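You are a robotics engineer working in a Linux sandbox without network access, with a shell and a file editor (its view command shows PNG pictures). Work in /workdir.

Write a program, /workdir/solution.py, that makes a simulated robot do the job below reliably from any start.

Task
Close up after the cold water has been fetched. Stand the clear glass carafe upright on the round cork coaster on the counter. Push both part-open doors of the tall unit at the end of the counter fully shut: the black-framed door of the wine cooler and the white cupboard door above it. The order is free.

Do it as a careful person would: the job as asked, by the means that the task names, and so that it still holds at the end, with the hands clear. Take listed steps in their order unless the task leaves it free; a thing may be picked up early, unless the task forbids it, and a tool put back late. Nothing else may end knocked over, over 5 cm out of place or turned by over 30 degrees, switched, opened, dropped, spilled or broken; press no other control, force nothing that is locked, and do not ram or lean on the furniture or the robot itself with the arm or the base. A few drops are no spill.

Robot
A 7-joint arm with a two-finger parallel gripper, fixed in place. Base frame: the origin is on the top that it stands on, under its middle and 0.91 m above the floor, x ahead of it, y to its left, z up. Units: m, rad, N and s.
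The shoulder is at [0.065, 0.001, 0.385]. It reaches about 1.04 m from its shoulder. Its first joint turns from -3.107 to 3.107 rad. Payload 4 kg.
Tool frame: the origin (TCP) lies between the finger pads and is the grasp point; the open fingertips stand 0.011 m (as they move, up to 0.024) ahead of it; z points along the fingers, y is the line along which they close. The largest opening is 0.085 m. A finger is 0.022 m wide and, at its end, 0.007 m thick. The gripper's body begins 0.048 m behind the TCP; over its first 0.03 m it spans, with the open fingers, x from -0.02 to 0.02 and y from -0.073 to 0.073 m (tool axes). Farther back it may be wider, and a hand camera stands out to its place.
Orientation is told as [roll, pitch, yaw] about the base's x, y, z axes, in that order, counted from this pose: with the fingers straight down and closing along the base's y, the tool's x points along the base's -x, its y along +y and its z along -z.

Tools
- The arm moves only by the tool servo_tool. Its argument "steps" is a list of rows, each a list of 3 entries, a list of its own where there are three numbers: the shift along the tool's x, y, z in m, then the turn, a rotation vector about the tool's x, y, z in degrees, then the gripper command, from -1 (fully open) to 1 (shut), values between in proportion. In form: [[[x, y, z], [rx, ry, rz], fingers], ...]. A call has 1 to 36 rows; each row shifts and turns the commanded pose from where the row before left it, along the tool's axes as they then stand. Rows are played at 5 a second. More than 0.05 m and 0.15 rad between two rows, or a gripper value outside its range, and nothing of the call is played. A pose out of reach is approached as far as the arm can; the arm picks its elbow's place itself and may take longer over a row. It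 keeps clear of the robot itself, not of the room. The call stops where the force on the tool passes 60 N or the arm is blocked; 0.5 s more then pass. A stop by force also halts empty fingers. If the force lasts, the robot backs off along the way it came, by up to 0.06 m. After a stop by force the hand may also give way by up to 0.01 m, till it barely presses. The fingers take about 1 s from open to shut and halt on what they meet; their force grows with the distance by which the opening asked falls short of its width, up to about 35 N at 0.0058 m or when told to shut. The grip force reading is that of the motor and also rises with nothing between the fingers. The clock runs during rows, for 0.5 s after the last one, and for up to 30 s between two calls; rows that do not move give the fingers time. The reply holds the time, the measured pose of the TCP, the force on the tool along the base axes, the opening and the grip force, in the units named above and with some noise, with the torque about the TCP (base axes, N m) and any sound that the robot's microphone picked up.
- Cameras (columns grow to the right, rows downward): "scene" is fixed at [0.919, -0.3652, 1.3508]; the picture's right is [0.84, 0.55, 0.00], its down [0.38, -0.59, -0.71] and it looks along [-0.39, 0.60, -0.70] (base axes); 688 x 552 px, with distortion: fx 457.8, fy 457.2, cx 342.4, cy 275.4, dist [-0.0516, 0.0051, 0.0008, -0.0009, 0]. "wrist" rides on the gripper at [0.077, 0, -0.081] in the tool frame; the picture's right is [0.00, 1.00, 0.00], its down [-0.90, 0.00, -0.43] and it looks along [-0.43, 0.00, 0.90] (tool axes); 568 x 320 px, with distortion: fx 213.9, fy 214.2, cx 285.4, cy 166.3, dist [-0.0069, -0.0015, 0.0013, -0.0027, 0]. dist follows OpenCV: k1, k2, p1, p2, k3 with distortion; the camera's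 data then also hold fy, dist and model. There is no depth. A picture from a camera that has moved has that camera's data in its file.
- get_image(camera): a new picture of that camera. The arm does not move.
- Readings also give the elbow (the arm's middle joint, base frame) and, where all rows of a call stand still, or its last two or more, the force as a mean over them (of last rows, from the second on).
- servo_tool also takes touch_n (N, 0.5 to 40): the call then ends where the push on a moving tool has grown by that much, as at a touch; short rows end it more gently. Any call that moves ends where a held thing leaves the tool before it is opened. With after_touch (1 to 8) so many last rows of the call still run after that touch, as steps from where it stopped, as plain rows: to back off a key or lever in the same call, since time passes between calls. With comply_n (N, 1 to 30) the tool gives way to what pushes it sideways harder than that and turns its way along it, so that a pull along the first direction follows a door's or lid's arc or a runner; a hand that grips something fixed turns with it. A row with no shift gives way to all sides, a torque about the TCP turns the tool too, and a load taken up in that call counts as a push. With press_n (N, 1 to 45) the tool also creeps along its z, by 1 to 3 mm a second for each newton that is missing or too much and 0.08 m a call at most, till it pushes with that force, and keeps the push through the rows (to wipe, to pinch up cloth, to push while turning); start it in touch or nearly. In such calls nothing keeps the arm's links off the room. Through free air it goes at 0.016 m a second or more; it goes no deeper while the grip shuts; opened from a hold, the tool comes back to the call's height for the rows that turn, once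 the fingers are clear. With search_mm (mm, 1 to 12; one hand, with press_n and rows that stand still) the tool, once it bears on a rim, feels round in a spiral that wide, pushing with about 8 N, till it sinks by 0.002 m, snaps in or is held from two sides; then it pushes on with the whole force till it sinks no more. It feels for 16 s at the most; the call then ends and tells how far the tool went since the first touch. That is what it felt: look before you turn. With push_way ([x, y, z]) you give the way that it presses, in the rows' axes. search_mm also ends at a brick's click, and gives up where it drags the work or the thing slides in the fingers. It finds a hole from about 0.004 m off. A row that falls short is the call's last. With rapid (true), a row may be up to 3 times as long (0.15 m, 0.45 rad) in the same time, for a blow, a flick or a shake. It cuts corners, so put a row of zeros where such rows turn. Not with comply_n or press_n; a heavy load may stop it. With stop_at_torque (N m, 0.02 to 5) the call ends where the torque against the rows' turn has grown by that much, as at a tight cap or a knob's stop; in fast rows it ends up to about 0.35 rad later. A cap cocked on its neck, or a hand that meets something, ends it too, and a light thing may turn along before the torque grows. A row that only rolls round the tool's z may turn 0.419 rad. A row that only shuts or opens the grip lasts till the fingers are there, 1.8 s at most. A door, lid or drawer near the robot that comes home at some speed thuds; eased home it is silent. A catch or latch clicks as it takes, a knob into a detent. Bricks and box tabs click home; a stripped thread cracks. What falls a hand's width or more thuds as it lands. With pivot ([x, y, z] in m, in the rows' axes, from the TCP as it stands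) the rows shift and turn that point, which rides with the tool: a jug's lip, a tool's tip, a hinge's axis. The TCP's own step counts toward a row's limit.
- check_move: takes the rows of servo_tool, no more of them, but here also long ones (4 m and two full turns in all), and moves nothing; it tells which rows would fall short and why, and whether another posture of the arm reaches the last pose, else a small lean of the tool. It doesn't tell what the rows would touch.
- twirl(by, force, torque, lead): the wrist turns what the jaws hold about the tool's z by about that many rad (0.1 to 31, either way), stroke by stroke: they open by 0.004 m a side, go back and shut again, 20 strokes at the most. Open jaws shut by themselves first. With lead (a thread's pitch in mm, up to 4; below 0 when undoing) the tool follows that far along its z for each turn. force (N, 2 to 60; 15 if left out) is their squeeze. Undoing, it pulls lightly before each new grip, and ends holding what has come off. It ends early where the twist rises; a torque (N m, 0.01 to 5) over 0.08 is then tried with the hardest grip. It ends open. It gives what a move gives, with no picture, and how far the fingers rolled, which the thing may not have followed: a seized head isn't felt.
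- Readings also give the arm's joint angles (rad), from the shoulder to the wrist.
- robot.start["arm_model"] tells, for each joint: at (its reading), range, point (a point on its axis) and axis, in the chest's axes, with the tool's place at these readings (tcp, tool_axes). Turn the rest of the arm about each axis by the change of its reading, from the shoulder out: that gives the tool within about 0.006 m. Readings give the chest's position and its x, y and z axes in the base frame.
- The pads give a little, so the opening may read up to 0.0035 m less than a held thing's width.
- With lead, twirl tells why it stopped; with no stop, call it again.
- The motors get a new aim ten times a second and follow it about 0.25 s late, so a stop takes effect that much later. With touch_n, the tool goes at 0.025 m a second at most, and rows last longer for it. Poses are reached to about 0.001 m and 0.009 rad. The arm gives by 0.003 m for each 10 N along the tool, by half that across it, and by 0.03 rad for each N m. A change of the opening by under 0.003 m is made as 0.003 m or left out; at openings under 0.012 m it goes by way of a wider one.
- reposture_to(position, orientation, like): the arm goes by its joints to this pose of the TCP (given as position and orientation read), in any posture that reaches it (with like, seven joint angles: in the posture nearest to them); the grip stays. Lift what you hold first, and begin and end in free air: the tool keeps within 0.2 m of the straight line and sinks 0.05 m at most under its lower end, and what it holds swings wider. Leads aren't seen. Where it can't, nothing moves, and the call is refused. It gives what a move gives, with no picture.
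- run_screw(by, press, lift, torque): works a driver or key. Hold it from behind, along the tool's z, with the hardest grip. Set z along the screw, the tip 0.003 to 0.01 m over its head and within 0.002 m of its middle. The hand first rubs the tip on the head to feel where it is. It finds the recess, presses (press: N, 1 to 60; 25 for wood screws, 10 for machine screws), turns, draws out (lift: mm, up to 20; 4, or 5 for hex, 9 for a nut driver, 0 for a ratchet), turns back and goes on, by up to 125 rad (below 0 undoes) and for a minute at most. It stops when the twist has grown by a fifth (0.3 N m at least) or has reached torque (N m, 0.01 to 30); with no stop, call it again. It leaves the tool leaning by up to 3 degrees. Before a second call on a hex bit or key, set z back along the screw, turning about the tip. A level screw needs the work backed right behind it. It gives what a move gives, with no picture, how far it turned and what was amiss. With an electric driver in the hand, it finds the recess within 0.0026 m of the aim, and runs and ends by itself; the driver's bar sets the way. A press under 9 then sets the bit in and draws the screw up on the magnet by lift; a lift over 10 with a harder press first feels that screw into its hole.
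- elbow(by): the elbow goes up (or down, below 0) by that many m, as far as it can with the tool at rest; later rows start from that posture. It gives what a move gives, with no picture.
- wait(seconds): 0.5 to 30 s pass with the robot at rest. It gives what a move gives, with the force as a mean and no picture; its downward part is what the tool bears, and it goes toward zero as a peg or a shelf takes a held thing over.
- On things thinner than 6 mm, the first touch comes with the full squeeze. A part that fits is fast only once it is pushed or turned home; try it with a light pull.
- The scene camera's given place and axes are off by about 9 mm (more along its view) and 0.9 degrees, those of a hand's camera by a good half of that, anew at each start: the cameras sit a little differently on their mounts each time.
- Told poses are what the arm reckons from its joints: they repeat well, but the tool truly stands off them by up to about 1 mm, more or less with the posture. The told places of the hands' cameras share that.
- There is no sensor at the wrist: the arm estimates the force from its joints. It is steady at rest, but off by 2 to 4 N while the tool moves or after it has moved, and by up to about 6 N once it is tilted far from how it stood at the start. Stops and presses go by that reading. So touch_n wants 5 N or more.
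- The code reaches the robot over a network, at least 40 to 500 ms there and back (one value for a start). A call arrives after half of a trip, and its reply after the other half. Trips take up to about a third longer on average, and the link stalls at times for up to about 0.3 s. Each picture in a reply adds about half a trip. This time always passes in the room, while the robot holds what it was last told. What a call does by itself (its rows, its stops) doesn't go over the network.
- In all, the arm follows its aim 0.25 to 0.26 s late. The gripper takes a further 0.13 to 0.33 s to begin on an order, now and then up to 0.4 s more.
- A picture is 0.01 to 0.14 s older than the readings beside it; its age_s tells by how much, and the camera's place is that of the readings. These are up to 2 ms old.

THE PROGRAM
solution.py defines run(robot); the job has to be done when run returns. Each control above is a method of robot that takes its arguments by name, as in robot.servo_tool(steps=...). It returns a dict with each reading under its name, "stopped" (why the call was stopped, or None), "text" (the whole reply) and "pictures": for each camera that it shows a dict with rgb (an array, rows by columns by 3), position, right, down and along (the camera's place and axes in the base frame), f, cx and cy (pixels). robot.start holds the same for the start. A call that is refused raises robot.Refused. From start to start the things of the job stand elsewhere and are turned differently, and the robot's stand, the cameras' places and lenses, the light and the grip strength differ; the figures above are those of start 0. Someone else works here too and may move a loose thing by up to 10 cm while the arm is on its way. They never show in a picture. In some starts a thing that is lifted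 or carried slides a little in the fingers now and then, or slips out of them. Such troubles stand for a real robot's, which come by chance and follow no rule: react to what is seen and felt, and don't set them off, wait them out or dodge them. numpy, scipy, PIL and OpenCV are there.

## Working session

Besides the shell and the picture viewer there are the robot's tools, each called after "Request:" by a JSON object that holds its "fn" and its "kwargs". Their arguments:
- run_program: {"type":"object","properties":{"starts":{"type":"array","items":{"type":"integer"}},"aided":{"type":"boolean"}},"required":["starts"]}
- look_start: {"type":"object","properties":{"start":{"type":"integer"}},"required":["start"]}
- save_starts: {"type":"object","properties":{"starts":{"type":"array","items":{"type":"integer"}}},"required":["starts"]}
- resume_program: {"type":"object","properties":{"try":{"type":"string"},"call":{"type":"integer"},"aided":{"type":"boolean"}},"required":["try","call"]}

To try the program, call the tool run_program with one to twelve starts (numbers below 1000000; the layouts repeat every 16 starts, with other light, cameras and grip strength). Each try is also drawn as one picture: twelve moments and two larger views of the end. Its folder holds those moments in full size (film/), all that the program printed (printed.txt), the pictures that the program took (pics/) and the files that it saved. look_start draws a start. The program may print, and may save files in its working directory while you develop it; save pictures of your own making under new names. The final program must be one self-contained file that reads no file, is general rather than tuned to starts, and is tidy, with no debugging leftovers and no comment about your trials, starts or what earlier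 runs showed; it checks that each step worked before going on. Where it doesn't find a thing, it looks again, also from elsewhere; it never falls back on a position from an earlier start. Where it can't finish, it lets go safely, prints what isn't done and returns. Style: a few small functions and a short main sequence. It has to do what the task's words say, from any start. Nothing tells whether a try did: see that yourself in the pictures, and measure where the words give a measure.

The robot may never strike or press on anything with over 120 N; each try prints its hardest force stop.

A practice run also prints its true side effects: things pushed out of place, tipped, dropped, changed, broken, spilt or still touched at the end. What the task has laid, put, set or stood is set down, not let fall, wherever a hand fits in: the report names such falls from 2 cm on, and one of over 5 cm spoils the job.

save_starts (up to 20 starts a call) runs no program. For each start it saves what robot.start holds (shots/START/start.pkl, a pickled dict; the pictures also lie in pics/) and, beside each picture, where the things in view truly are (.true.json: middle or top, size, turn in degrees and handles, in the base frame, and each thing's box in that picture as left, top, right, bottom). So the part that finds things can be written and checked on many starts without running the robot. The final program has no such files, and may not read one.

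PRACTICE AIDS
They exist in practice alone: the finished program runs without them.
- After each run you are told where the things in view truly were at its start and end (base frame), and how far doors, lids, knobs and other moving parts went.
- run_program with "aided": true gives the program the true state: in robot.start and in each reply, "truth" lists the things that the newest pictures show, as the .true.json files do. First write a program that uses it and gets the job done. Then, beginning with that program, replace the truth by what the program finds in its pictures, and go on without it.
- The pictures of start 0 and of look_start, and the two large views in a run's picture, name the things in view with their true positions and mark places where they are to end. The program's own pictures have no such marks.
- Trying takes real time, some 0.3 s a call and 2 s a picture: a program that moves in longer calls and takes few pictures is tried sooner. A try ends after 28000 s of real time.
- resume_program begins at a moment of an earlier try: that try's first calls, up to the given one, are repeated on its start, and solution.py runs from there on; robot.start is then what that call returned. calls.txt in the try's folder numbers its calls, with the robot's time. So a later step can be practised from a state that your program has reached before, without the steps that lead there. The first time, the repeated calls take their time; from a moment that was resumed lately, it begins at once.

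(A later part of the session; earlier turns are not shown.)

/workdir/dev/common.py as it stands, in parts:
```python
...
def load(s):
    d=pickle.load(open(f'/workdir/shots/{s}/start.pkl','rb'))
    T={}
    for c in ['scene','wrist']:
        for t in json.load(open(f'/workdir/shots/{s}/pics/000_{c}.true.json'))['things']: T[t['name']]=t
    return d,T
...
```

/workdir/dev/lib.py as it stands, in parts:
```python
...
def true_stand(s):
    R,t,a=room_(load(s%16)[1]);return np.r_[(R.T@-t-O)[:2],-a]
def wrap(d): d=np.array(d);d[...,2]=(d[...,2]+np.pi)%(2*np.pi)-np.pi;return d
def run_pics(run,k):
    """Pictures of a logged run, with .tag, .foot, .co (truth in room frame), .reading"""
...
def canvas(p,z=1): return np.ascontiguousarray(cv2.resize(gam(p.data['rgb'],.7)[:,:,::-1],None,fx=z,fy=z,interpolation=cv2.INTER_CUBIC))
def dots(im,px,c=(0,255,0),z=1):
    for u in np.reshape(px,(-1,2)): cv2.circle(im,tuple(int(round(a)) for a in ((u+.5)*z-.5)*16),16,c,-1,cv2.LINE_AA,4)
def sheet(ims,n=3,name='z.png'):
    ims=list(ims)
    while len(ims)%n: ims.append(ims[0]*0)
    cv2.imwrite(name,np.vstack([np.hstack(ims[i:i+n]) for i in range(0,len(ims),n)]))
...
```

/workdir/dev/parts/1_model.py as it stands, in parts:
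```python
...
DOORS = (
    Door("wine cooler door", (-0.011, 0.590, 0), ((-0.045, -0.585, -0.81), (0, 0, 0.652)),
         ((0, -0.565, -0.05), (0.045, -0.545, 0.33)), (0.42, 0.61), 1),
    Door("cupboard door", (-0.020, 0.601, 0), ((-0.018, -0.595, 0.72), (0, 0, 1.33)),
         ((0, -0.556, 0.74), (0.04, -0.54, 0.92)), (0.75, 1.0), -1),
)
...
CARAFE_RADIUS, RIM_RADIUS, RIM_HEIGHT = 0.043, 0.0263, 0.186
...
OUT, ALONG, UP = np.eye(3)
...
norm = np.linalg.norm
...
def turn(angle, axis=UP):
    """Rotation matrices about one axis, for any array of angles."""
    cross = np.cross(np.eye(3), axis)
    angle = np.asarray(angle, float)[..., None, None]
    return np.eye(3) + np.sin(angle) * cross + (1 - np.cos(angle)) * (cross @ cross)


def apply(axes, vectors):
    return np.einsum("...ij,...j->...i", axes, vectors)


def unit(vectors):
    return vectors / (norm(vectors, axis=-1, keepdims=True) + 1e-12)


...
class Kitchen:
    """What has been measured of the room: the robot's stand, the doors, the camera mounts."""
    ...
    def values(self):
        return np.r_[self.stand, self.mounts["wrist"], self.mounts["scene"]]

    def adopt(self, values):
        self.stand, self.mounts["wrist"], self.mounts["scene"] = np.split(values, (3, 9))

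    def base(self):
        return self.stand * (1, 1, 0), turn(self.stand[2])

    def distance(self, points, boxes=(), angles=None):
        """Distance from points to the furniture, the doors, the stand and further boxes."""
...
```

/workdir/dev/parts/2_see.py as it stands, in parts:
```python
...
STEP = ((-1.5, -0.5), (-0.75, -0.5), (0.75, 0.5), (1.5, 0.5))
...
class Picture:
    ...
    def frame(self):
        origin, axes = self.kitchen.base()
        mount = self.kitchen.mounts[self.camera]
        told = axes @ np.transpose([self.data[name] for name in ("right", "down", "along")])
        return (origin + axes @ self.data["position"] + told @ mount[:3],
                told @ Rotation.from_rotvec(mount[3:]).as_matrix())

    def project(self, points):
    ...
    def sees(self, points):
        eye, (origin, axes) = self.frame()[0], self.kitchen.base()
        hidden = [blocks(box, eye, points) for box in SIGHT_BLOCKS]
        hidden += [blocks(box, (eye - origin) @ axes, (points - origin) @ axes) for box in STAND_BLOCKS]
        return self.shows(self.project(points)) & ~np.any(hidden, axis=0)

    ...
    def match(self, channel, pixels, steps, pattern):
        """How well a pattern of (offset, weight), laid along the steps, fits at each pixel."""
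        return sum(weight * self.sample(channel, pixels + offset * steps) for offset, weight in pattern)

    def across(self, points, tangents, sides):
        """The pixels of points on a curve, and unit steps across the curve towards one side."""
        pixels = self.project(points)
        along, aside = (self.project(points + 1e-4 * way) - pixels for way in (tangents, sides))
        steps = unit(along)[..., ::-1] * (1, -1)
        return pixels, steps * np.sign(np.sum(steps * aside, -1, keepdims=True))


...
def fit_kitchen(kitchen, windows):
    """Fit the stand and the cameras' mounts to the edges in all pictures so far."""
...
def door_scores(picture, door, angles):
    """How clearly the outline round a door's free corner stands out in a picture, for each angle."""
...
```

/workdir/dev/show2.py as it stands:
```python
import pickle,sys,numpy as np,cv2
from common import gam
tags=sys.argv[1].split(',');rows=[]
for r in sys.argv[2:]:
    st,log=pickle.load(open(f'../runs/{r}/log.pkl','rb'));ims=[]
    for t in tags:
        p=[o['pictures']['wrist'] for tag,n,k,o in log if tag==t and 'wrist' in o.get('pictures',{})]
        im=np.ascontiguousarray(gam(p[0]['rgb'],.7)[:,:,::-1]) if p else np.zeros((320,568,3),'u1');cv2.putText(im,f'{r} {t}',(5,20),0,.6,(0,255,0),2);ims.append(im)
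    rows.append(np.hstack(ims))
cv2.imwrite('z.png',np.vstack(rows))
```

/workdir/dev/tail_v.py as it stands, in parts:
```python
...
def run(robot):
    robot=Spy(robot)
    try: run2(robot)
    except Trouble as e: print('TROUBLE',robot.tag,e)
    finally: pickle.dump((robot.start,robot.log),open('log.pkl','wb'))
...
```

Request:
{"fn": "run_program", "kwargs": {"starts": [73,41,27,46], "aided": true}}

```text
start 73: the program ran to its end; ended at 102 s after 38 calls; force stops 0; side effects: none; picture: runs/015_start73/film.png
truly, at the start (base frame, m): soda carafe middle [0.197, 0.183, 0.093], turned 149.0 degrees; cork coaster middle [0.238, 0.076, 0.004], turned 40.0 degrees; high cupboard door middle [0.731, 0.382, 1.025], turned to 25.0 degrees (shut 0.0, open 100.0); wine cooler door middle [0.775, 0.358, -0.079], turned to 35.0 degrees (shut 0.0, open 105.0)
truly, at the end (base frame, m): soda carafe middle [0.197, 0.183, 0.093], turned 149.0 degrees; cork coaster middle [0.238, 0.076, 0.004], turned 40.0 degrees; high cupboard door middle [0.731, 0.382, 1.025], turned to 25.0 degrees (shut 0.0, open 100.0); wine cooler door middle [0.775, 0.358, -0.079], turned to 35.0 degrees (shut 0.0, open 105.0); wine glass middle [-0.014, 0.361, 0.392], turned 45.0 degrees; wine glass middle [-0.074, 0.301, 0.392], turned 45.0 degrees; wine glass middle [-0.134, 0.24, 0.392], turned 45.0 degrees; wine glass middle [-0.081, 0.428, 0.392], turned 45.0 degrees
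truly, parts that move: high cupboard door turns from 0 (shut) to 100 (open) degrees: 25 at the start, 25 to 25 on the way, 25 at the end; wine cooler door turns from 0 (shut) to 105 (open) degrees: 35 at the start, 35 to 35 on the way, 35 at the end
136 [-0.1482721  -0.45464971  0.78478958]
start room 0.04129337106522079
21.2 50.6 62.6 90.1 101.5

start 41: the program ran to its end; ended at 72 s after 29 calls; force stops 0; side effects: none; picture: runs/015_start41/film.png
truly, at the start (base frame, m): soda carafe middle [0.197, 0.183, 0.093], turned 149.0 degrees; cork coaster middle [0.238, 0.076, 0.004], turned 40.0 degrees; high cupboard door middle [0.731, 0.382, 1.025], turned to 25.0 degrees (shut 0.0, open 100.0); wine cooler door middle [0.775, 0.358, -0.079], turned to 35.0 degrees (shut 0.0, open 105.0)
truly, at the end (base frame, m): soda carafe middle [0.197, 0.183, 0.093], turned 149.0 degrees; cork coaster middle [0.238, 0.076, 0.004], turned 40.0 degrees; high cupboard door middle [0.731, 0.382, 1.025], turned to 25.0 degrees (shut 0.0, open 100.0); wine cooler door middle [0.775, 0.358, -0.079], turned to 35.0 degrees (shut 0.0, open 105.0); red wine bottle middle [0.345, 0.446, 0.412], turned 49.0 degrees; wine glass middle [-0.014, 0.361, 0.392], turned 45.0 degrees; wine glass middle [-0.074, 0.301, 0.392], turned 45.0 degrees; white wine bottle middle [0.414, 0.516, 0.412], turned 55.0 degrees; wine glass middle [-0.134, 0.24, 0.392], turned 45.0 degrees; red wine bottle middle [0.346, 0.446, 0.07], turned 34.0 degrees; white wine bottle middle [0.346, 0.58, 0.412], turned 51.0 degrees; wine glass middle [-0.081, 0.428, 0.392], turned 45.0 degrees; wine glass middle [-0.141, 0.368, 0.392], turned 45.0 degrees
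truly, parts that move: high cupboard door turns from 0 (shut) to 100 (open) degrees: 25 at the start, 25 to 25 on the way, 25 at the end; wine cooler door turns from 0 (shut) to 105 (open) degrees: 35 at the start, 35 to 35 on the way, 35 at the end
196 [-0.14410966 -0.45651825  0.77844769]
start room 0.041657003610879324
19.4 34.0 47.3 55.5 71.4

start 27: the program ran to its end; ended at 119 s after 43 calls; force stops 0; side effects: none; picture: runs/015_start27/film.png
truly, at the start (base frame, m): soda carafe middle [-0.118, 0.282, 0.093], turned 55.0 degrees; cork coaster middle [0.077, 0.283, 0.004], turned -101.0 degrees; high cupboard door middle [0.247, 0.787, 1.025], turned to 25.0 degrees (shut 0.0, open 100.0); wine cooler door middle [0.295, 0.801, -0.079], turned to 35.0 degrees (shut 0.0, open 105.0)
truly, at the end (base frame, m): soda carafe middle [-0.118, 0.282, 0.093], turned 55.0 degrees; cork coaster middle [0.077, 0.283, 0.004], turned -101.0 degrees; high cupboard door middle [0.247, 0.787, 1.025], turned to 25.0 degrees (shut 0.0, open 100.0); wine cooler door middle [0.295, 0.801, -0.079], turned to 35.0 degrees (shut 0.0, open 105.0); red wine bottle middle [-0.072, 0.56, 0.412], turned 94.0 degrees; wine glass middle [-0.265, 0.245, 0.392], turned 90.0 degrees; red wine bottle middle [-0.166, 0.562, 0.412], turned 84.0 degrees; caddy lid middle [-0.256, 0.2, 0.109], turned 90.0 degrees; wine glass middle [-0.265, 0.16, 0.392], turned 90.0 degrees; red wine bottle middle [-0.071, 0.56, 0.07], turned 79.0 degrees; white wine bottle middle [-0.073, 0.657, 0.412], turned 100.0 degrees; caddy lid middle [-0.236, 0.09, 0.109], turned 90.0 degrees; rooibos caddy middle [-0.256, 0.2, 0.063], turned 90.0 degrees; wine glass middle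 [-0.265, 0.075, 0.392], turned 90.0 degrees; red wine bottle middle [-0.165, 0.561, 0.07], turned 83.0 degrees; red wine bottle middle [-0.261, 0.56, 0.412], turned 88.0 degrees
truly, parts that move: high cupboard door turns from 0 (shut) to 100 (open) degrees: 25 at the start, 25 to 25 on the way, 25 at the end; wine cooler door turns from 0 (shut) to 105 (open) degrees: 35 at the start, 35 to 35 on the way, 35 at the end
201 [-0.14443255 -0.46196571  0.00411042]
start room 0.023296673913484563
69.5 95.2 105.9 113.6 118.7

start 46: the program ran to its end; ended at 36 s after 11 calls; force stops 0; side effects: none; picture: runs/015_start46/film.png
truly, at the start (base frame, m): soda carafe middle [0.295, -0.08, 0.093], turned 98.0 degrees; cork coaster middle [0.146, -0.238, 0.004], turned -56.0 degrees; high cupboard door middle [0.382, -0.731, 1.025], turned to 25.0 degrees (shut 0.0, open 100.0); wine cooler door middle [0.358, -0.775, -0.079], turned to 35.0 degrees (shut 0.0, open 105.0); wine glass middle [0.361, 0.014, 0.392], turned -45.0 degrees; wine glass middle [0.301, 0.074, 0.392], turned -45.0 degrees; wine glass middle [0.361, 0.014, 0.682], turned -45.0 degrees; wine glass middle [0.428, 0.081, 0.392], turned -45.0 degrees; wine glass middle [0.301, 0.074, 0.682], turned -45.0 degrees; wine glass middle [0.24, 0.134, 0.392], turned -45.0 degrees; wine glass middle [0.368, 0.141, 0.392], turned -45.0 degrees; wine glass middle [0.428, 0.081, 0.682], turned -45.0 degrees; wine glass middle [0.24, 0.134, 0.682], turned -45.0 degrees; wine glass middle [0.368, 0.141, 0.682], turned -45.0 degrees; wine glass middle [0.423, -0.468, 0.826], turned -44.0 degrees
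truly, at the end (base frame, m): soda carafe middle [0.295, -0.08, 0.093], turned 98.0 degrees; cork coaster middle [0.146, -0.238, 0.004], turned -56.0 degrees; high cupboard door middle [0.382, -0.731, 1.025], turned to 25.0 degrees (shut 0.0, open 100.0); wine cooler door middle [0.358, -0.775, -0.079], turned to 35.0 degrees (shut 0.0, open 105.0)
truly, parts that move: high cupboard door turns from 0 (shut) to 100 (open) degrees: 25 at the start, 25 to 25 on the way, 25 at the end; wine cooler door turns from 0 (shut) to 105 (open) degrees: 35 at the start, 35 to 35 on the way, 35 at the end
141 [-0.15707713 -0.44652906  2.35353154]
start room 0.028584244879558136
35.1 TROUBLE view1 no room for the arm
```

```bash
cd /workdir/dev; rm -f z.png; python3 show2.py view0,view1,view2 015_start73 015_start41 015_start27 015_start46
cat > t_door.py <<'E'
from lib import *
runs=sorted(glob.glob('../runs/015_*'));ims=[]
A=np.arange(0,1.4,.002)
def rep(S):
    S=S.sum(0);b=S.argmax();return '%.1f %.2f %.2f |'%(np.degrees(A[b]),S[b],S[abs(A-A[b])>.09].max())
for i,r in enumerate(runs):
    k=Kitchen();P=run_pics(r,k);k.stand=true_stand(P[0].s);k.pictures=P;n=fit_kitchen(k,(20,12,6,3));o=[]
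    for j,door in enumerate(DOORS):
        print(P[0].s,door.name,*[rep(door_scores(p,door,A)) for p in P[2:5]])
E
OMP_NUM_THREADS=1 python3 t_door.py
```

```text
27 wine cooler door 32.9 1.17 0.47 | 34.7 0.94 0.72 | 33.6 1.42 0.46 |
27 cupboard door 25.2 1.24 0.77 | 24.6 1.51 0.77 | 11.5 0.45 0.25 |
41 wine cooler door 32.5 1.25 0.44 | 34.5 0.89 0.77 | 33.6 1.15 0.55 |
41 cupboard door 24.9 1.73 0.81 | 24.6 1.55 0.82 | 25.3 0.57 0.33 |
46 wine cooler door 32.0 1.20 0.60 |
46 cupboard door 27.4 0.85 0.71 |
73 wine cooler door 31.1 1.25 0.59 | 34.8 1.00 0.75 | 33.6 1.49 0.75 |
73 cupboard door 25.0 1.47 0.81 | 24.5 1.61 0.85 | 4.6 0.43 0.31 |
```

View /workdir/dev/z.png

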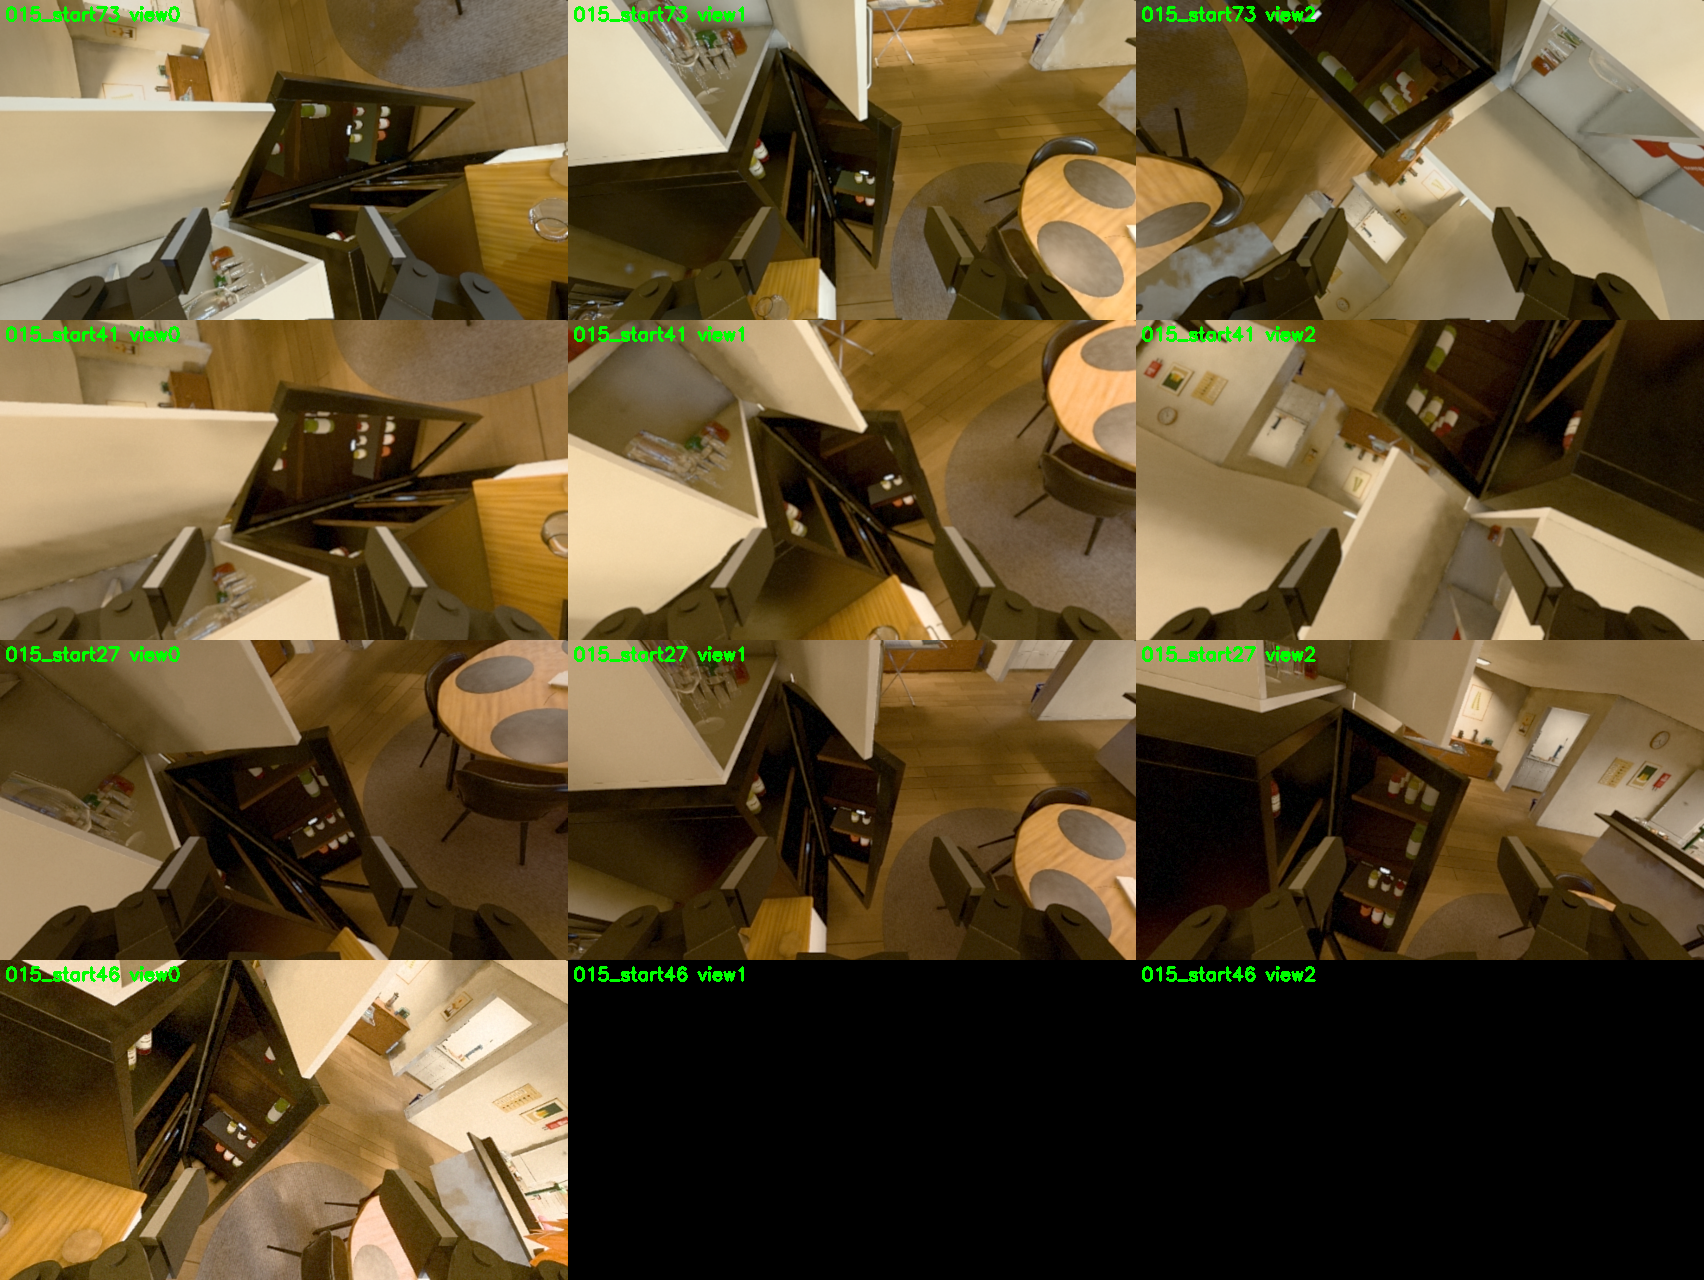

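```bash
cd /workdir/dev; rm -f z.png; cat > mkset.py <<'E'
from lib import *
import os
F=pickle.load(open('fits.pkl','rb')) if os.path.exists('fits.pkl') else {}
for r in sorted(sum([glob.glob('../runs/%03d_*'%i) for i in map(int,sys.argv[1:])],[])):
    if r in F or not os.path.exists(r+'/log.pkl'): continue
    k=Kitchen();P=run_pics(r,k);k.stand=true_stand(P[0].s);k.pictures=[p for p in P if p.tag[:4] in('star','view','hove','end')]
    n=fit_kitchen(k,(20,12,6,3));F[r]=k.values();print(r,wrap(k.stand-true_stand(P[0].s))*1000,n)
pickle.dump(F,open('fits.pkl','wb'))
E
cat >> lib.py <<'E'
def all_runs():
    for r,v in pickle.load(open('/workdir/dev/fits.pkl','rb')).items():
        k=Kitchen();k.adopt(v);P=run_pics(r,k);tr=true_stand(P[0].s);o,A=k.base()
        for p in P:
            p.run=r[8:];p.foot,p.co=(o+A@turn(-tr[2])@(q-tr*(1,1,0)) for q in(p.foot,p.co))
        yield k,P
def counter_view(p):
    e,X=p.frame();return p.camera=='wrist' and p.tag[:4] in('view','end') and X[2,2]<-.3 and e[2]<.53
def crop(p,pt,r=50,z=3,marks=()):
    u=p.project(pt);M=np.float32([[z,0,(r-u[0])*z],[0,z,(r-u[1])*z]]);im=cv2.warpAffine(canvas(p),M,(2*r*z,2*r*z),flags=cv2.INTER_CUBIC)
    for m,c in zip(marks,[(0,255,0),(0,0,255),(255,255,0)]): dots(im,np.reshape(m,(-1,2))*z+M[:,2],c)
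    cv2.putText(im,'%s %s'%(p.run,p.tag),(3,12),0,.4,(0,255,0),1);return im
E
export OMP_NUM_THREADS=1; python3 mkset.py 9 10 14 15
python3 - <<'E'
import sys;sys.path.insert(0,'.')
from lib import *
ims=[]
for k,P in all_runs():
    V=[p for p in P if counter_view(p)]
    if P[0].run[:3] in('014','015'): ims+=[crop(p,p.foot+.1*UP,55) for p in V]
    elif len(ims)<12: ims+=[crop(p,p.foot+.1*UP,55) for p in V if p.tag=='view2']
sheet(ims,6)
E
```

```text
../runs/009_start0 [ 0.069 -0.545  2.454] 921
../runs/009_start1 [ 0.346 -0.318 -3.657] 765
../runs/009_start2 [ 0.392 -0.311  1.493] 738
../runs/009_start3 [-0.096 -0.282 -2.644] 862
../runs/010_start1 [ 0.297 -0.149 -3.849] 576
../runs/010_start10 [ 0.783 -0.918  0.721] 767
../runs/010_start11 [-0.377 -0.928 -1.167] 769
../runs/010_start12 [ 0.215  1.27  -3.656] 554
../runs/010_start4 [-0.225  0.437  0.333] 697
../runs/010_start5 [0.086 0.881 2.182] 716
../runs/010_start6 [ 0.482 -1.137  2.326] 542
../runs/010_start7 [ 0.874  1.166 -1.176] 750
../runs/010_start8 [-0.679  1.773  0.892] 957
../runs/010_start9 [ 0.296  0.073 -0.464] 720
../runs/014_start22 [-1.029 -0.639 -7.023] 413
../runs/014_start30 [0.063 0.561 0.849] 536
../runs/014_start31 [-0.085  0.148 -1.1  ] 503
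../runs/014_start45 [1.875 0.472 2.099] 534
../runs/014_start55 [-0.868  0.036  0.001] 404
../runs/014_start69 [ 2.088 -1.052  2.637] 605
../runs/015_start27 [ 3.105 -3.136 -1.411] 546
../runs/015_start41 [-0.293 -1.065  1.617] 545
../runs/015_start46 [-7.262 10.21  -3.328] 138
../runs/015_start73 [-0.509  0.648 -2.584] 449
```

View /workdir/dev/z.png

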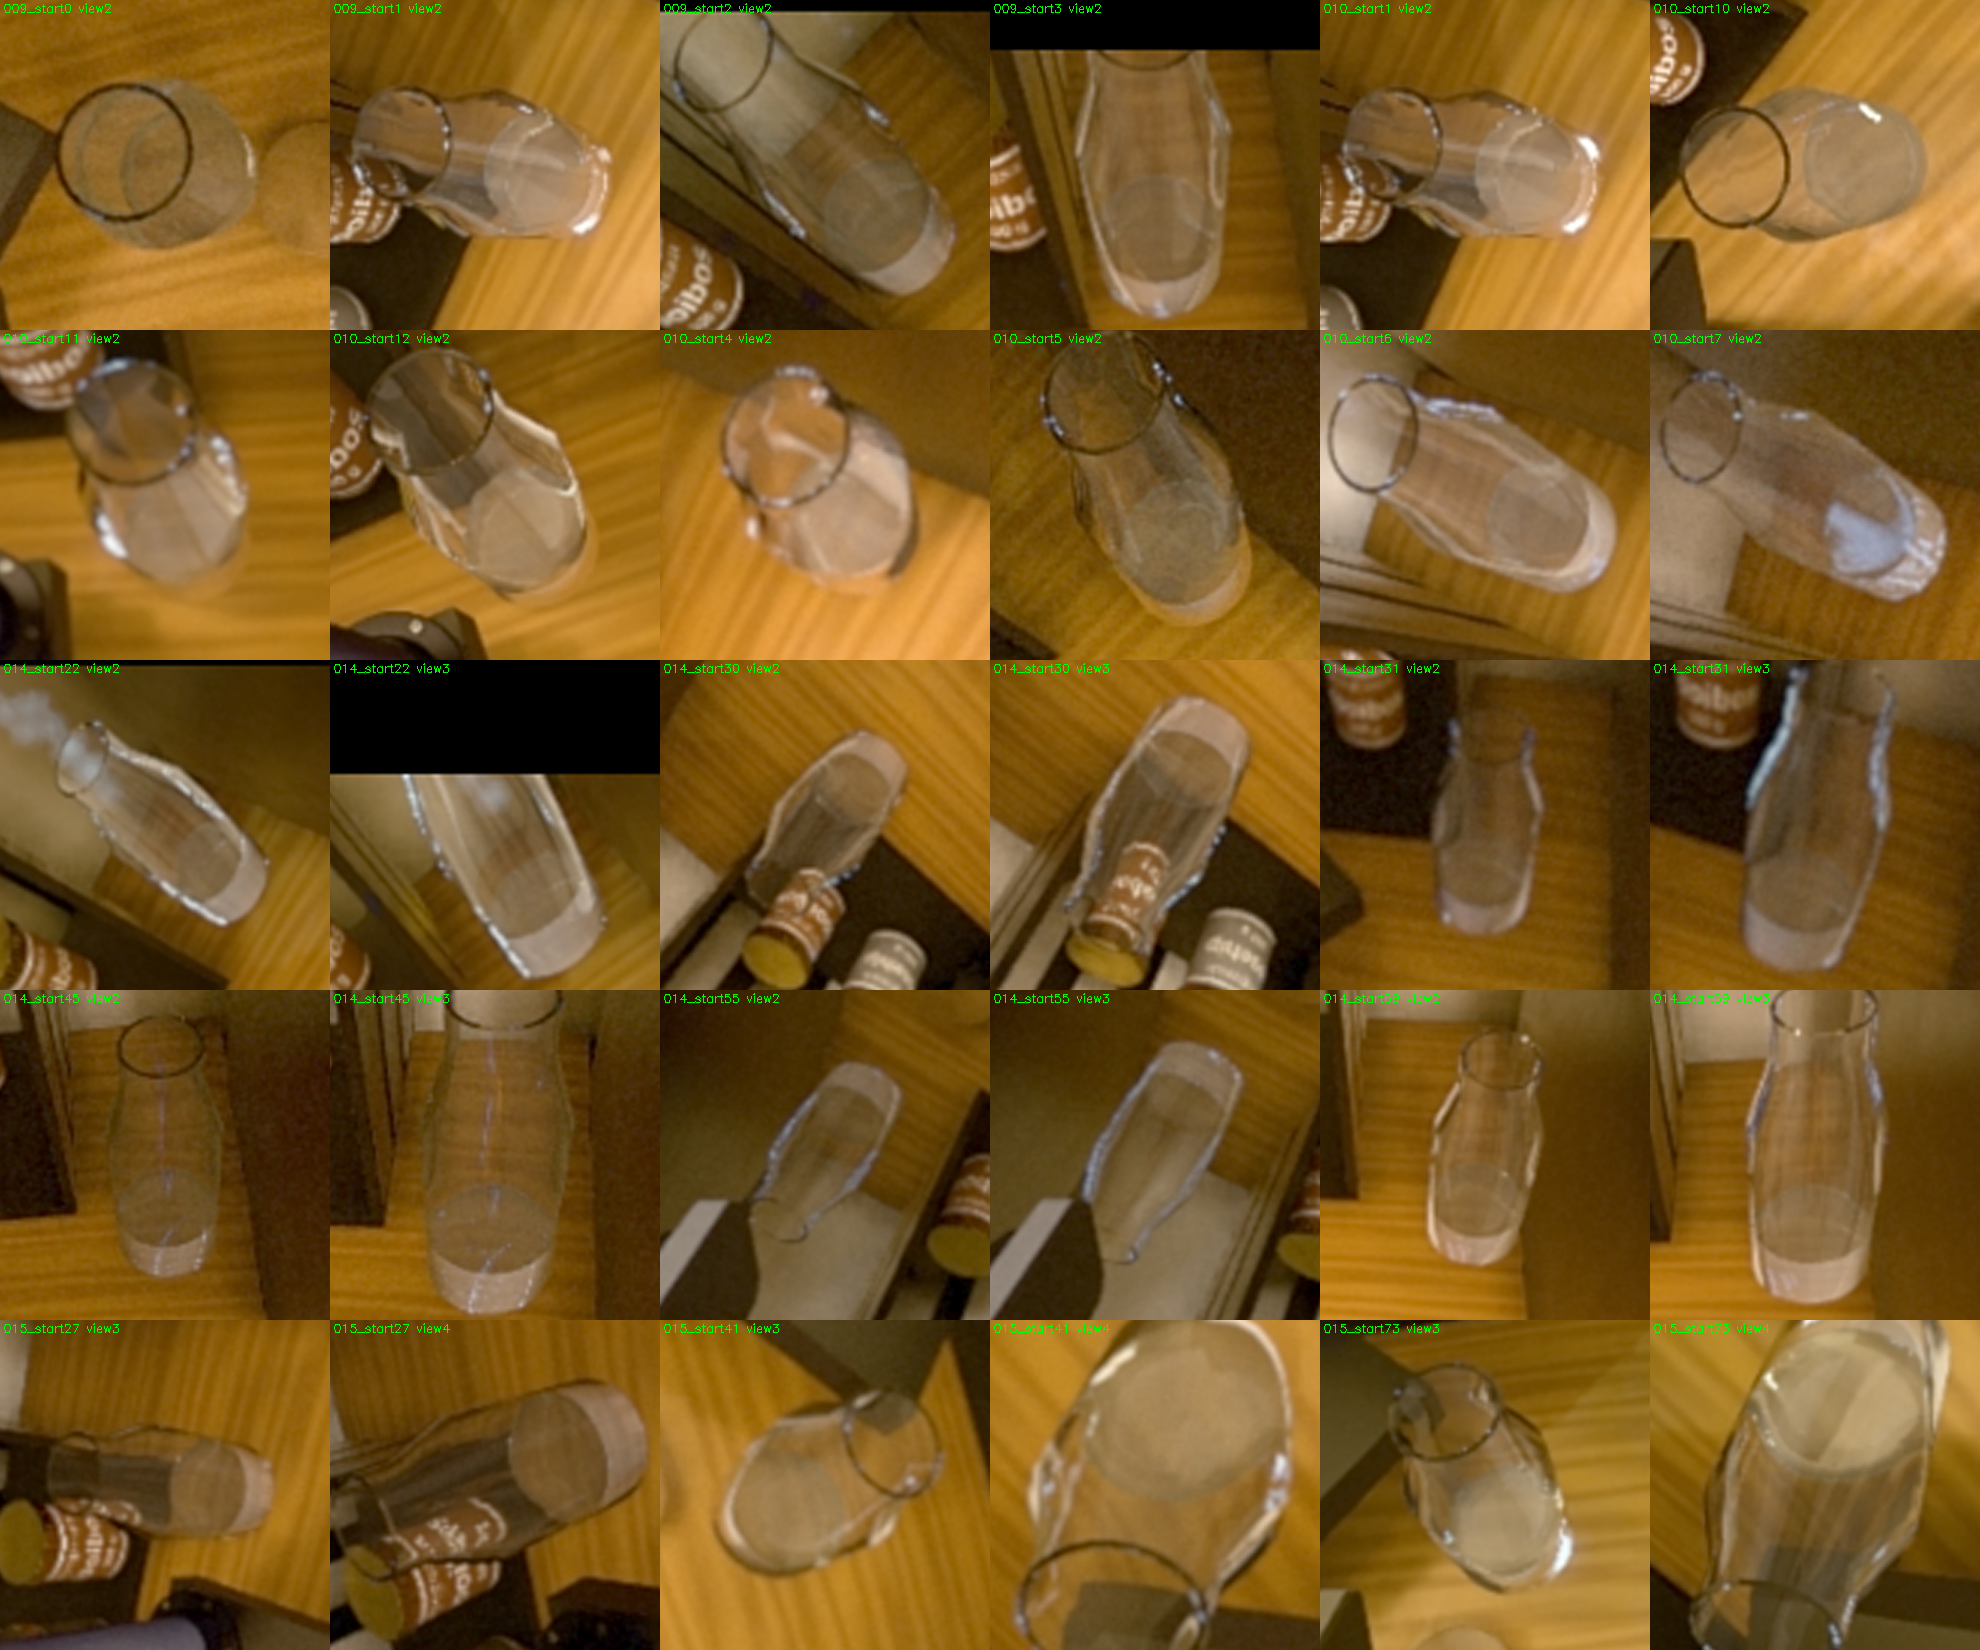

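```bash
cd /workdir/dev; rm -f z.png; cat > t_car.py <<'E'
from lib import *
def circle(count):
    return turn(np.linspace(0, 2 * np.pi, count, endpoint=False)) @ OUT
def glass_scores(picture, feet, ch, tau, wd):
    toward = picture.frame()[0] - feet
    heights = np.linspace(0.01, 0.16, 14)
    radii = np.interp(heights, (0.115, 0.16), (CARAFE_RADIUS, RIM_RADIUS))
    slopes = np.gradient(radii, heights)
    grazing = np.arccos(np.clip((radii + slopes * (toward[:, 2:] - heights)) / norm(toward[:, :2], axis=1, keepdims=True), -0.9, 0.9))
    angles = np.c_[-grazing[:, ::-1], grazing[:, :1] * np.linspace(-0.9, 0.9, 16), grazing]
    heights, radii = np.r_[heights[::-1], [0.003] * 16, heights], np.r_[radii[::-1], [radii[0]] * 16, radii]
    outward = turn(angles + np.arctan2(toward[:, 1:2], toward[:, :1])) @ OUT
    points = feet[:, None] + radii[:, None] * outward + heights[:, None] * UP
    pixels = picture.project(points)
    steps = unit(np.gradient(pixels, axis=1))[..., ::-1] * (1, -1)
    seen=picture.sees(points)
    return [np.mean(np.tanh(picture.match(c, pixels, w*steps, STEP) / t) * seen, axis=1) for c,t,w in zip(ch,tau,wd)],pixels
if __name__=='__main__':
  G=np.mgrid[-.56:-.02:.005,-.45:-.03:.005,0:1].reshape(3,-1).T
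  cfg=[('grey',.05,1.5),('grey',.1,1.5),('grey',.1,2.5),('blue',.05,1.5),('blue',.1,2.5)]
  R=[];ims=[]
  for k,P in list(all_runs())[int(sys.argv[1])::2]:
    F=G[k.distance(G+.07*UP)>.033]
    for p in P:
        if not counter_view(p) or p.tag=='view1': continue
        p.channels['blue']=np.sqrt(cv2.GaussianBlur(np.float32(p.data['rgb'][...,2]),(0,0),.8)/255+.01)
        SS,px=glass_scores(p,F+p.foot[2]*UP,*zip(*cfg));o=[]
        for S in SS:
            b=S.argmax();d=norm((F-p.foot)[:,:2],axis=1);o.append((d[b]*1000,S[d<.012].max(),S[d>.04].max()))
        R.append(o);print(p.run,p.tag,*['%3.0f %.2f %.2f |'%a for a in o])
  R=np.array(R);print(np.percentile(R[...,1]-R[...,2],[0,10,50],axis=0))
E
export OMP_NUM_THREADS=1; (python3 t_car.py 0 >o1 & python3 t_car.py 1 >o2; wait); cat o1 o2
```

```text
009_start0 view0   9 0.92 0.41 |   9 0.80 0.30 |   9 0.88 0.45 |   9 0.91 0.39 |   9 0.85 0.40 |
009_start0 view2   4 0.74 0.36 |   4 0.58 0.22 |   4 0.69 0.31 |   8 0.61 0.39 |   8 0.59 0.32 |
009_start0 view   4 0.73 0.51 |   4 0.54 0.32 |   4 0.65 0.36 |   4 0.55 0.50 |   7 0.51 0.40 |
009_start0 end   3 0.66 0.30 |   3 0.43 0.22 |   2 0.53 0.22 |   6 0.52 0.41 |  20 0.30 0.28 |
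009_start2 view0   7 0.94 0.48 |   7 0.89 0.34 |  12 0.93 0.40 |   7 0.93 0.45 |   7 0.91 0.39 |
009_start2 view2   4 0.83 0.49 |   4 0.75 0.36 |   4 0.82 0.45 |   4 0.84 0.48 |   4 0.81 0.46 |
009_start2 view   4 0.66 0.48 |   4 0.59 0.33 |   4 0.66 0.39 |   4 0.68 0.53 |   4 0.67 0.44 |
009_start2 end  16 0.49 0.33 |  16 0.32 0.23 |  16 0.49 0.28 |  15 0.42 0.37 |  16 0.38 0.34 |
010_start1 view0   9 1.00 0.54 |   9 0.96 0.43 |   4 0.99 0.49 |   9 0.99 0.53 |   4 0.98 0.50 |
010_start1 view2   4 0.88 0.47 |   4 0.82 0.37 |   4 0.90 0.43 |   4 0.87 0.52 |   2 0.88 0.40 |
010_start11 view0   7 0.89 0.63 |   2 0.78 0.50 |   7 0.87 0.59 |   7 0.90 0.61 |   7 0.86 0.56 |
010_start11 view2   8 0.81 0.75 |  13 0.67 0.62 |  13 0.82 0.69 | 198 0.76 0.79 |   8 0.77 0.74 |
010_start11 view   2 0.84 0.44 |   2 0.68 0.25 |   2 0.79 0.36 |   2 0.79 0.57 |   2 0.75 0.48 |
010_start11 end   6 0.41 0.38 |   6 0.38 0.23 |   6 0.40 0.27 |  54 0.42 0.57 |   6 0.40 0.33 |
010_start4 view0   3 0.95 0.56 |   3 0.92 0.44 |   3 0.98 0.59 |   3 0.94 0.54 |   3 0.96 0.60 |
010_start4 view2   8 0.85 0.53 |  10 0.71 0.42 |   8 0.85 0.45 |   8 0.86 0.57 |   8 0.86 0.48 |
010_start4 view  14 0.78 0.60 |  14 0.69 0.46 |  17 0.84 0.51 |  14 0.75 0.62 |  14 0.80 0.56 |
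010_start4 end  88 0.36 0.46 |   5 0.31 0.26 |   2 0.36 0.29 |  88 0.36 0.60 | 137 0.34 0.41 |
010_start6 view0  10 0.96 0.44 |   5 0.93 0.38 |  14 0.93 0.48 |  10 0.98 0.48 |  10 0.94 0.50 |
010_start6 view2   6 0.95 0.69 |   6 0.94 0.48 |   3 0.98 0.57 |   3 0.96 0.70 |   3 0.97 0.59 |
010_start8 view0   5 0.78 0.27 |   5 0.75 0.16 |   5 0.79 0.18 |   5 0.79 0.34 |   3 0.80 0.26 |
010_start8 view2   4 0.85 0.70 |   5 0.75 0.53 |   5 0.86 0.55 |   4 0.88 0.73 |   5 0.89 0.62 |
010_start8 view   5 0.88 0.43 |   5 0.78 0.33 |   5 0.90 0.34 |   5 0.90 0.59 |   5 0.92 0.45 |
010_start8 view  22 0.74 0.71 |   6 0.61 0.54 |  26 0.71 0.57 |   6 0.75 0.73 |   6 0.74 0.63 |
010_start8 view   7 0.79 0.45 |   7 0.67 0.37 |  23 0.75 0.48 |   7 0.79 0.45 |   3 0.78 0.47 |
010_start8 end   6 0.57 0.35 |   1 0.39 0.19 |   1 0.52 0.23 |   6 0.59 0.55 |   6 0.47 0.38 |
014_start22 view2   8 1.00 0.65 |   8 0.99 0.50 |   8 0.99 0.55 |   8 1.00 0.64 |   8 0.98 0.55 |
014_start22 view3   6 0.85 0.49 |   8 0.80 0.43 |   6 0.86 0.44 |   6 0.83 0.45 |   6 0.84 0.45 |
014_start31 view2   3 0.94 0.45 |   3 0.89 0.28 |   3 0.92 0.41 |   4 0.94 0.52 |   3 0.92 0.42 |
014_start31 view3   4 0.77 0.40 |   4 0.75 0.33 |   3 0.86 0.39 |   9 0.78 0.40 |   3 0.84 0.36 |
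014_start55 view2   4 0.90 0.42 |   2 0.86 0.34 |  11 0.86 0.41 |  11 0.88 0.38 |  11 0.84 0.38 |
014_start55 view3   2 0.91 0.45 |   2 0.89 0.41 |   2 0.88 0.44 |   6 0.90 0.45 |   6 0.85 0.44 |
015_start27 view3  11 0.80 0.49 |  11 0.66 0.34 |  11 0.78 0.35 |  11 0.75 0.51 |  11 0.74 0.40 |
015_start27 view4   8 0.69 0.49 |  11 0.54 0.35 |   6 0.66 0.37 |   8 0.72 0.51 |   8 0.62 0.44 |
[[-0.103  0.05   0.068 -0.246 -0.074]
 [ 0.086  0.112  0.164  0.025  0.053]
 [ 0.348  0.367  0.391  0.295  0.343]]
009_start1 view0   4 1.00 0.56 |   9 0.96 0.43 |   4 0.99 0.50 |   9 0.99 0.54 |   4 0.98 0.49 |
009_start1 view2   4 0.87 0.49 |   4 0.80 0.39 |   4 0.89 0.43 |   4 0.86 0.51 |   2 0.87 0.40 |
009_start1 view   2 0.93 0.43 |   4 0.79 0.29 |   2 0.92 0.35 |   4 0.86 0.58 |   2 0.88 0.44 |
009_start1 end   4 0.86 0.49 |   5 0.77 0.28 |   4 0.88 0.32 |   4 0.85 0.59 |   7 0.85 0.42 |
009_start3 view0   5 0.95 0.47 |   1 0.92 0.36 |   5 0.93 0.42 |   5 0.94 0.48 |   5 0.92 0.44 |
009_start3 view2   5 0.92 0.40 |   5 0.88 0.31 |   5 0.93 0.30 |   5 0.94 0.54 |   5 0.93 0.37 |
009_start3 view   1 0.93 0.34 |   1 0.88 0.25 |   1 0.91 0.31 |   1 0.92 0.50 |   1 0.91 0.40 |
009_start3 view   9 0.83 0.46 |   9 0.64 0.32 |   9 0.80 0.38 |   9 0.66 0.52 |  10 0.64 0.43 |
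009_start3 end   3 0.64 0.35 |   3 0.53 0.18 |   3 0.59 0.21 |   3 0.62 0.51 |   3 0.57 0.34 |
010_start10 view0   7 0.97 0.59 |   4 0.90 0.49 |   7 0.96 0.62 |   7 0.95 0.59 |   7 0.91 0.58 |
010_start10 view2   4 0.82 0.45 |   7 0.66 0.36 |   7 0.77 0.37 |  12 0.76 0.54 |  12 0.65 0.41 |
010_start10 view   4 0.83 0.55 |   7 0.68 0.41 |   7 0.78 0.41 |   7 0.73 0.59 |   7 0.61 0.45 |
010_start10 end   4 0.74 0.37 |   2 0.64 0.28 |   2 0.72 0.27 |   6 0.61 0.46 |   6 0.48 0.36 |
010_start12 view0   6 0.89 0.37 |   6 0.84 0.30 |   2 0.91 0.33 |   6 0.92 0.44 |   2 0.92 0.41 |
010_start12 view2   6 0.91 0.44 |   6 0.77 0.26 |   6 0.87 0.33 |   6 0.89 0.61 |   6 0.85 0.49 |
010_start5 view0   2 0.84 0.46 |   2 0.75 0.35 |   2 0.85 0.37 |   2 0.83 0.46 |   2 0.83 0.37 |
010_start5 view2   7 0.82 0.64 |  10 0.67 0.42 |   7 0.80 0.46 |   2 0.85 0.66 |   7 0.82 0.52 |
010_start5 view   2 0.86 0.55 |   4 0.72 0.39 |   2 0.83 0.53 |   2 0.88 0.56 |   2 0.87 0.48 |
010_start7 view0  11 0.94 0.54 |  11 0.91 0.50 |  11 0.94 0.57 |  11 0.95 0.51 |  11 0.92 0.51 |
010_start7 view2   4 0.98 0.63 |   4 0.94 0.59 |   4 0.96 0.68 |   4 0.97 0.56 |   4 0.94 0.54 |
010_start7 view   4 0.97 0.62 |   4 0.94 0.52 |   9 0.96 0.62 |   9 0.97 0.56 |   9 0.95 0.46 |
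010_start7 end   4 0.95 0.38 |   4 0.92 0.31 |   4 0.94 0.34 |   4 0.96 0.49 |   4 0.94 0.39 |
010_start9 view0   5 0.75 0.42 |   2 0.61 0.31 |   6 0.79 0.43 |   7 0.68 0.40 |   6 0.66 0.39 |
010_start9 view2   2 0.82 0.39 |   2 0.67 0.30 |   6 0.78 0.36 |   6 0.79 0.52 |   6 0.69 0.41 |
010_start9 view   7 0.85 0.35 |   7 0.69 0.27 |   7 0.80 0.31 |   2 0.72 0.48 |   2 0.64 0.35 |
010_start9 end   2 0.70 0.33 |   2 0.63 0.18 |   2 0.68 0.22 |   2 0.65 0.44 |   2 0.62 0.33 |
014_start30 view2  13 0.93 0.56 |   8 0.89 0.38 |   3 0.92 0.45 |   3 0.95 0.60 |   3 0.94 0.51 |
014_start30 view3   9 0.93 0.40 |   9 0.89 0.29 |   9 0.94 0.34 |   9 0.91 0.38 |   3 0.96 0.36 |
014_start45 view2   4 0.83 0.27 |   4 0.70 0.19 |   4 0.74 0.24 |   6 0.85 0.33 |   6 0.76 0.28 |
014_start45 view3   2 0.89 0.39 |   4 0.77 0.30 |   2 0.83 0.32 |   2 0.89 0.42 |   4 0.83 0.45 |
014_start69 view2   5 0.95 0.34 |   5 0.91 0.29 |   1 0.94 0.45 |   5 0.95 0.38 |   1 0.95 0.44 |
014_start69 view3   1 0.86 0.39 |   1 0.82 0.27 |   5 0.86 0.34 |   1 0.86 0.41 |   1 0.88 0.35 |
015_start41 view3  11 0.86 0.34 |  11 0.75 0.24 |  11 0.86 0.31 |  11 0.83 0.41 |  11 0.82 0.37 |
015_start41 view4   7 0.73 0.37 |   7 0.61 0.24 |   7 0.80 0.33 |   7 0.70 0.42 |   7 0.75 0.37 |
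015_start73 view3   6 0.76 0.53 |   6 0.65 0.40 |   6 0.82 0.46 |   6 0.68 0.56 |   6 0.69 0.47 |
015_start73 view4   2 0.92 0.29 |   2 0.80 0.25 |   2 0.92 0.29 |   2 0.86 0.31 |   2 0.84 0.31 |
[[0.186 0.241 0.277 0.109 0.112]
 [0.306 0.295 0.345 0.147 0.228]
 [0.392 0.432 0.475 0.359 0.42 ]]
```

```bash
cd /workdir/dev; rm -f z.png; cat >> parts/2_see.py <<'E'


def glass_scores(picture, feet):
    """How much greyer than its background the carafe's outline is, for each place of its foot."""
    toward = picture.frame()[0] - feet
    heights = np.linspace(0.01, 0.16, 14)
    radii = np.interp(heights, (0.115, 0.16), (CARAFE_RADIUS, RIM_RADIUS))
    tangent = radii + np.gradient(radii, heights) * (toward[:, 2:] - heights)
    sides = np.arccos(np.clip(tangent / norm(toward[:, :2], axis=1, keepdims=True), -0.9, 0.9))
    angles = np.c_[-sides[:, ::-1], sides[:, :1] * np.linspace(-0.9, 0.9, 16), sides]
    profile = np.c_[radii, 0 * radii, heights]
    profile = np.vstack([profile[::-1], [(CARAFE_RADIUS, 0, 0.003)] * 16, profile])
    points = feet[:, None] + apply(turn(angles + np.arctan2(toward[:, 1:2], toward[:, :1])), profile)
    pixels = picture.project(points)
    inward = unit(np.gradient(pixels, axis=1))[..., ::-1] * (2, -2)
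    return np.mean(np.tanh(picture.match("grey", pixels, inward, STEP) / 0.1) * picture.sees(points), axis=1)


def ring_fit(picture, centres, radius, channel, pattern):
    """How well a pattern fits at each point round level circles; zero where it is not seen."""
    points = centres[:, None] + radius * CIRCLE
    pixels, steps = picture.across(points, np.cross(UP, CIRCLE), CIRCLE)
    return picture.match(channel, pixels, steps, pattern) * picture.sees(points)
E
sed -i 's/^STEP = .*/&\nCIRCLE = turn(np.linspace(0, 2 * np.pi, 48, endpoint=False)) @ OUT/' parts/2_see.py
cat > t_rim.py <<'E'
from lib import *
def rim_scores(p,C,mode):
    w=1+.35/norm(p.frame()[0]-C[0])
    f=ring_fit(p,C,RIM_RADIUS,'light',((-w,.5),(0,-1),(w,.5)))
    return [np.tanh(f/.03).mean(1),np.tanh(abs(f)/.03).mean(1),np.tanh(np.maximum(f,-.3*f)/.03).mean(1)]
G=np.mgrid[-.03:.0301:.001,-.03:.0301:.001,0:1].reshape(3,-1).T;ims=[];R=[]
for k,P in all_runs():
    for p in P:
        if p.tag not in('hover',) : continue
        rim=p.foot+RIM_HEIGHT*UP;o=[]
        for S in rim_scores(p,rim+G,0):
            b=S.argmax();d=norm(G-G[b],axis=1);o.append((*G[b,:2]*1000,S[b],S[d>.008].max()))
        print(p.run,p.tag,*['%3.0f %3.0f %.2f %.2f |'%a for a in o]);im=canvas(p);dots(im,p.project(rim+G[b]+RIM_RADIUS*CIRCLE[::4]));ims.append(im)
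sheet(ims)
E
OMP_NUM_THREADS=1 python3 t_rim.py
```

```text
009_start0 hover   1   1 1.00 0.13 |   1   1 1.00 0.62 |   1   1 1.00 0.45 |
009_start1 hover  -1  -1 0.50 0.38 |  -2  -1 0.87 0.66 |  -1  -1 0.77 0.55 |
009_start2 hover  -6  -2 0.41 0.23 |   1  -1 0.86 0.59 |  -1   1 0.73 0.52 |
009_start3 hover  -4  -4 0.35 0.32 |   0  -2 0.78 0.65 |   0  -1 0.66 0.50 |
009_start3 hover   1   0 0.86 0.16 |   4   2 0.86 0.62 |   1   0 0.86 0.32 |
010_start10 hover   0   1 0.83 0.39 |   0   1 0.94 0.77 |   0   1 0.91 0.60 |
010_start11 hover   0   1 0.87 0.45 |   1   1 0.96 0.75 |   0   1 0.94 0.63 |
010_start4 hover  -2   7 0.58 0.29 |  -2  -1 0.92 0.72 |  -5  -1 0.78 0.70 |
010_start5 hover  -4   1 0.40 0.29 |   1   1 0.85 0.64 |  -1  -1 0.75 0.54 |
010_start7 hover  -1   0 0.58 0.30 |  -1  -3 0.82 0.66 |  -1  -1 0.74 0.57 |
010_start8 hover  -5  -1 0.37 0.30 |   0  -2 0.93 0.60 |   0   1 0.79 0.52 |
010_start8 hover   0   2 0.60 0.26 |   0   0 0.90 0.57 |   0   2 0.81 0.49 |
010_start8 hover  -6  -2 0.44 0.30 |  -2  -1 0.97 0.63 |  -1   0 0.87 0.48 |
010_start9 hover   0   0 0.99 0.39 |   0   0 0.99 0.67 |   0   0 0.99 0.48 |
```

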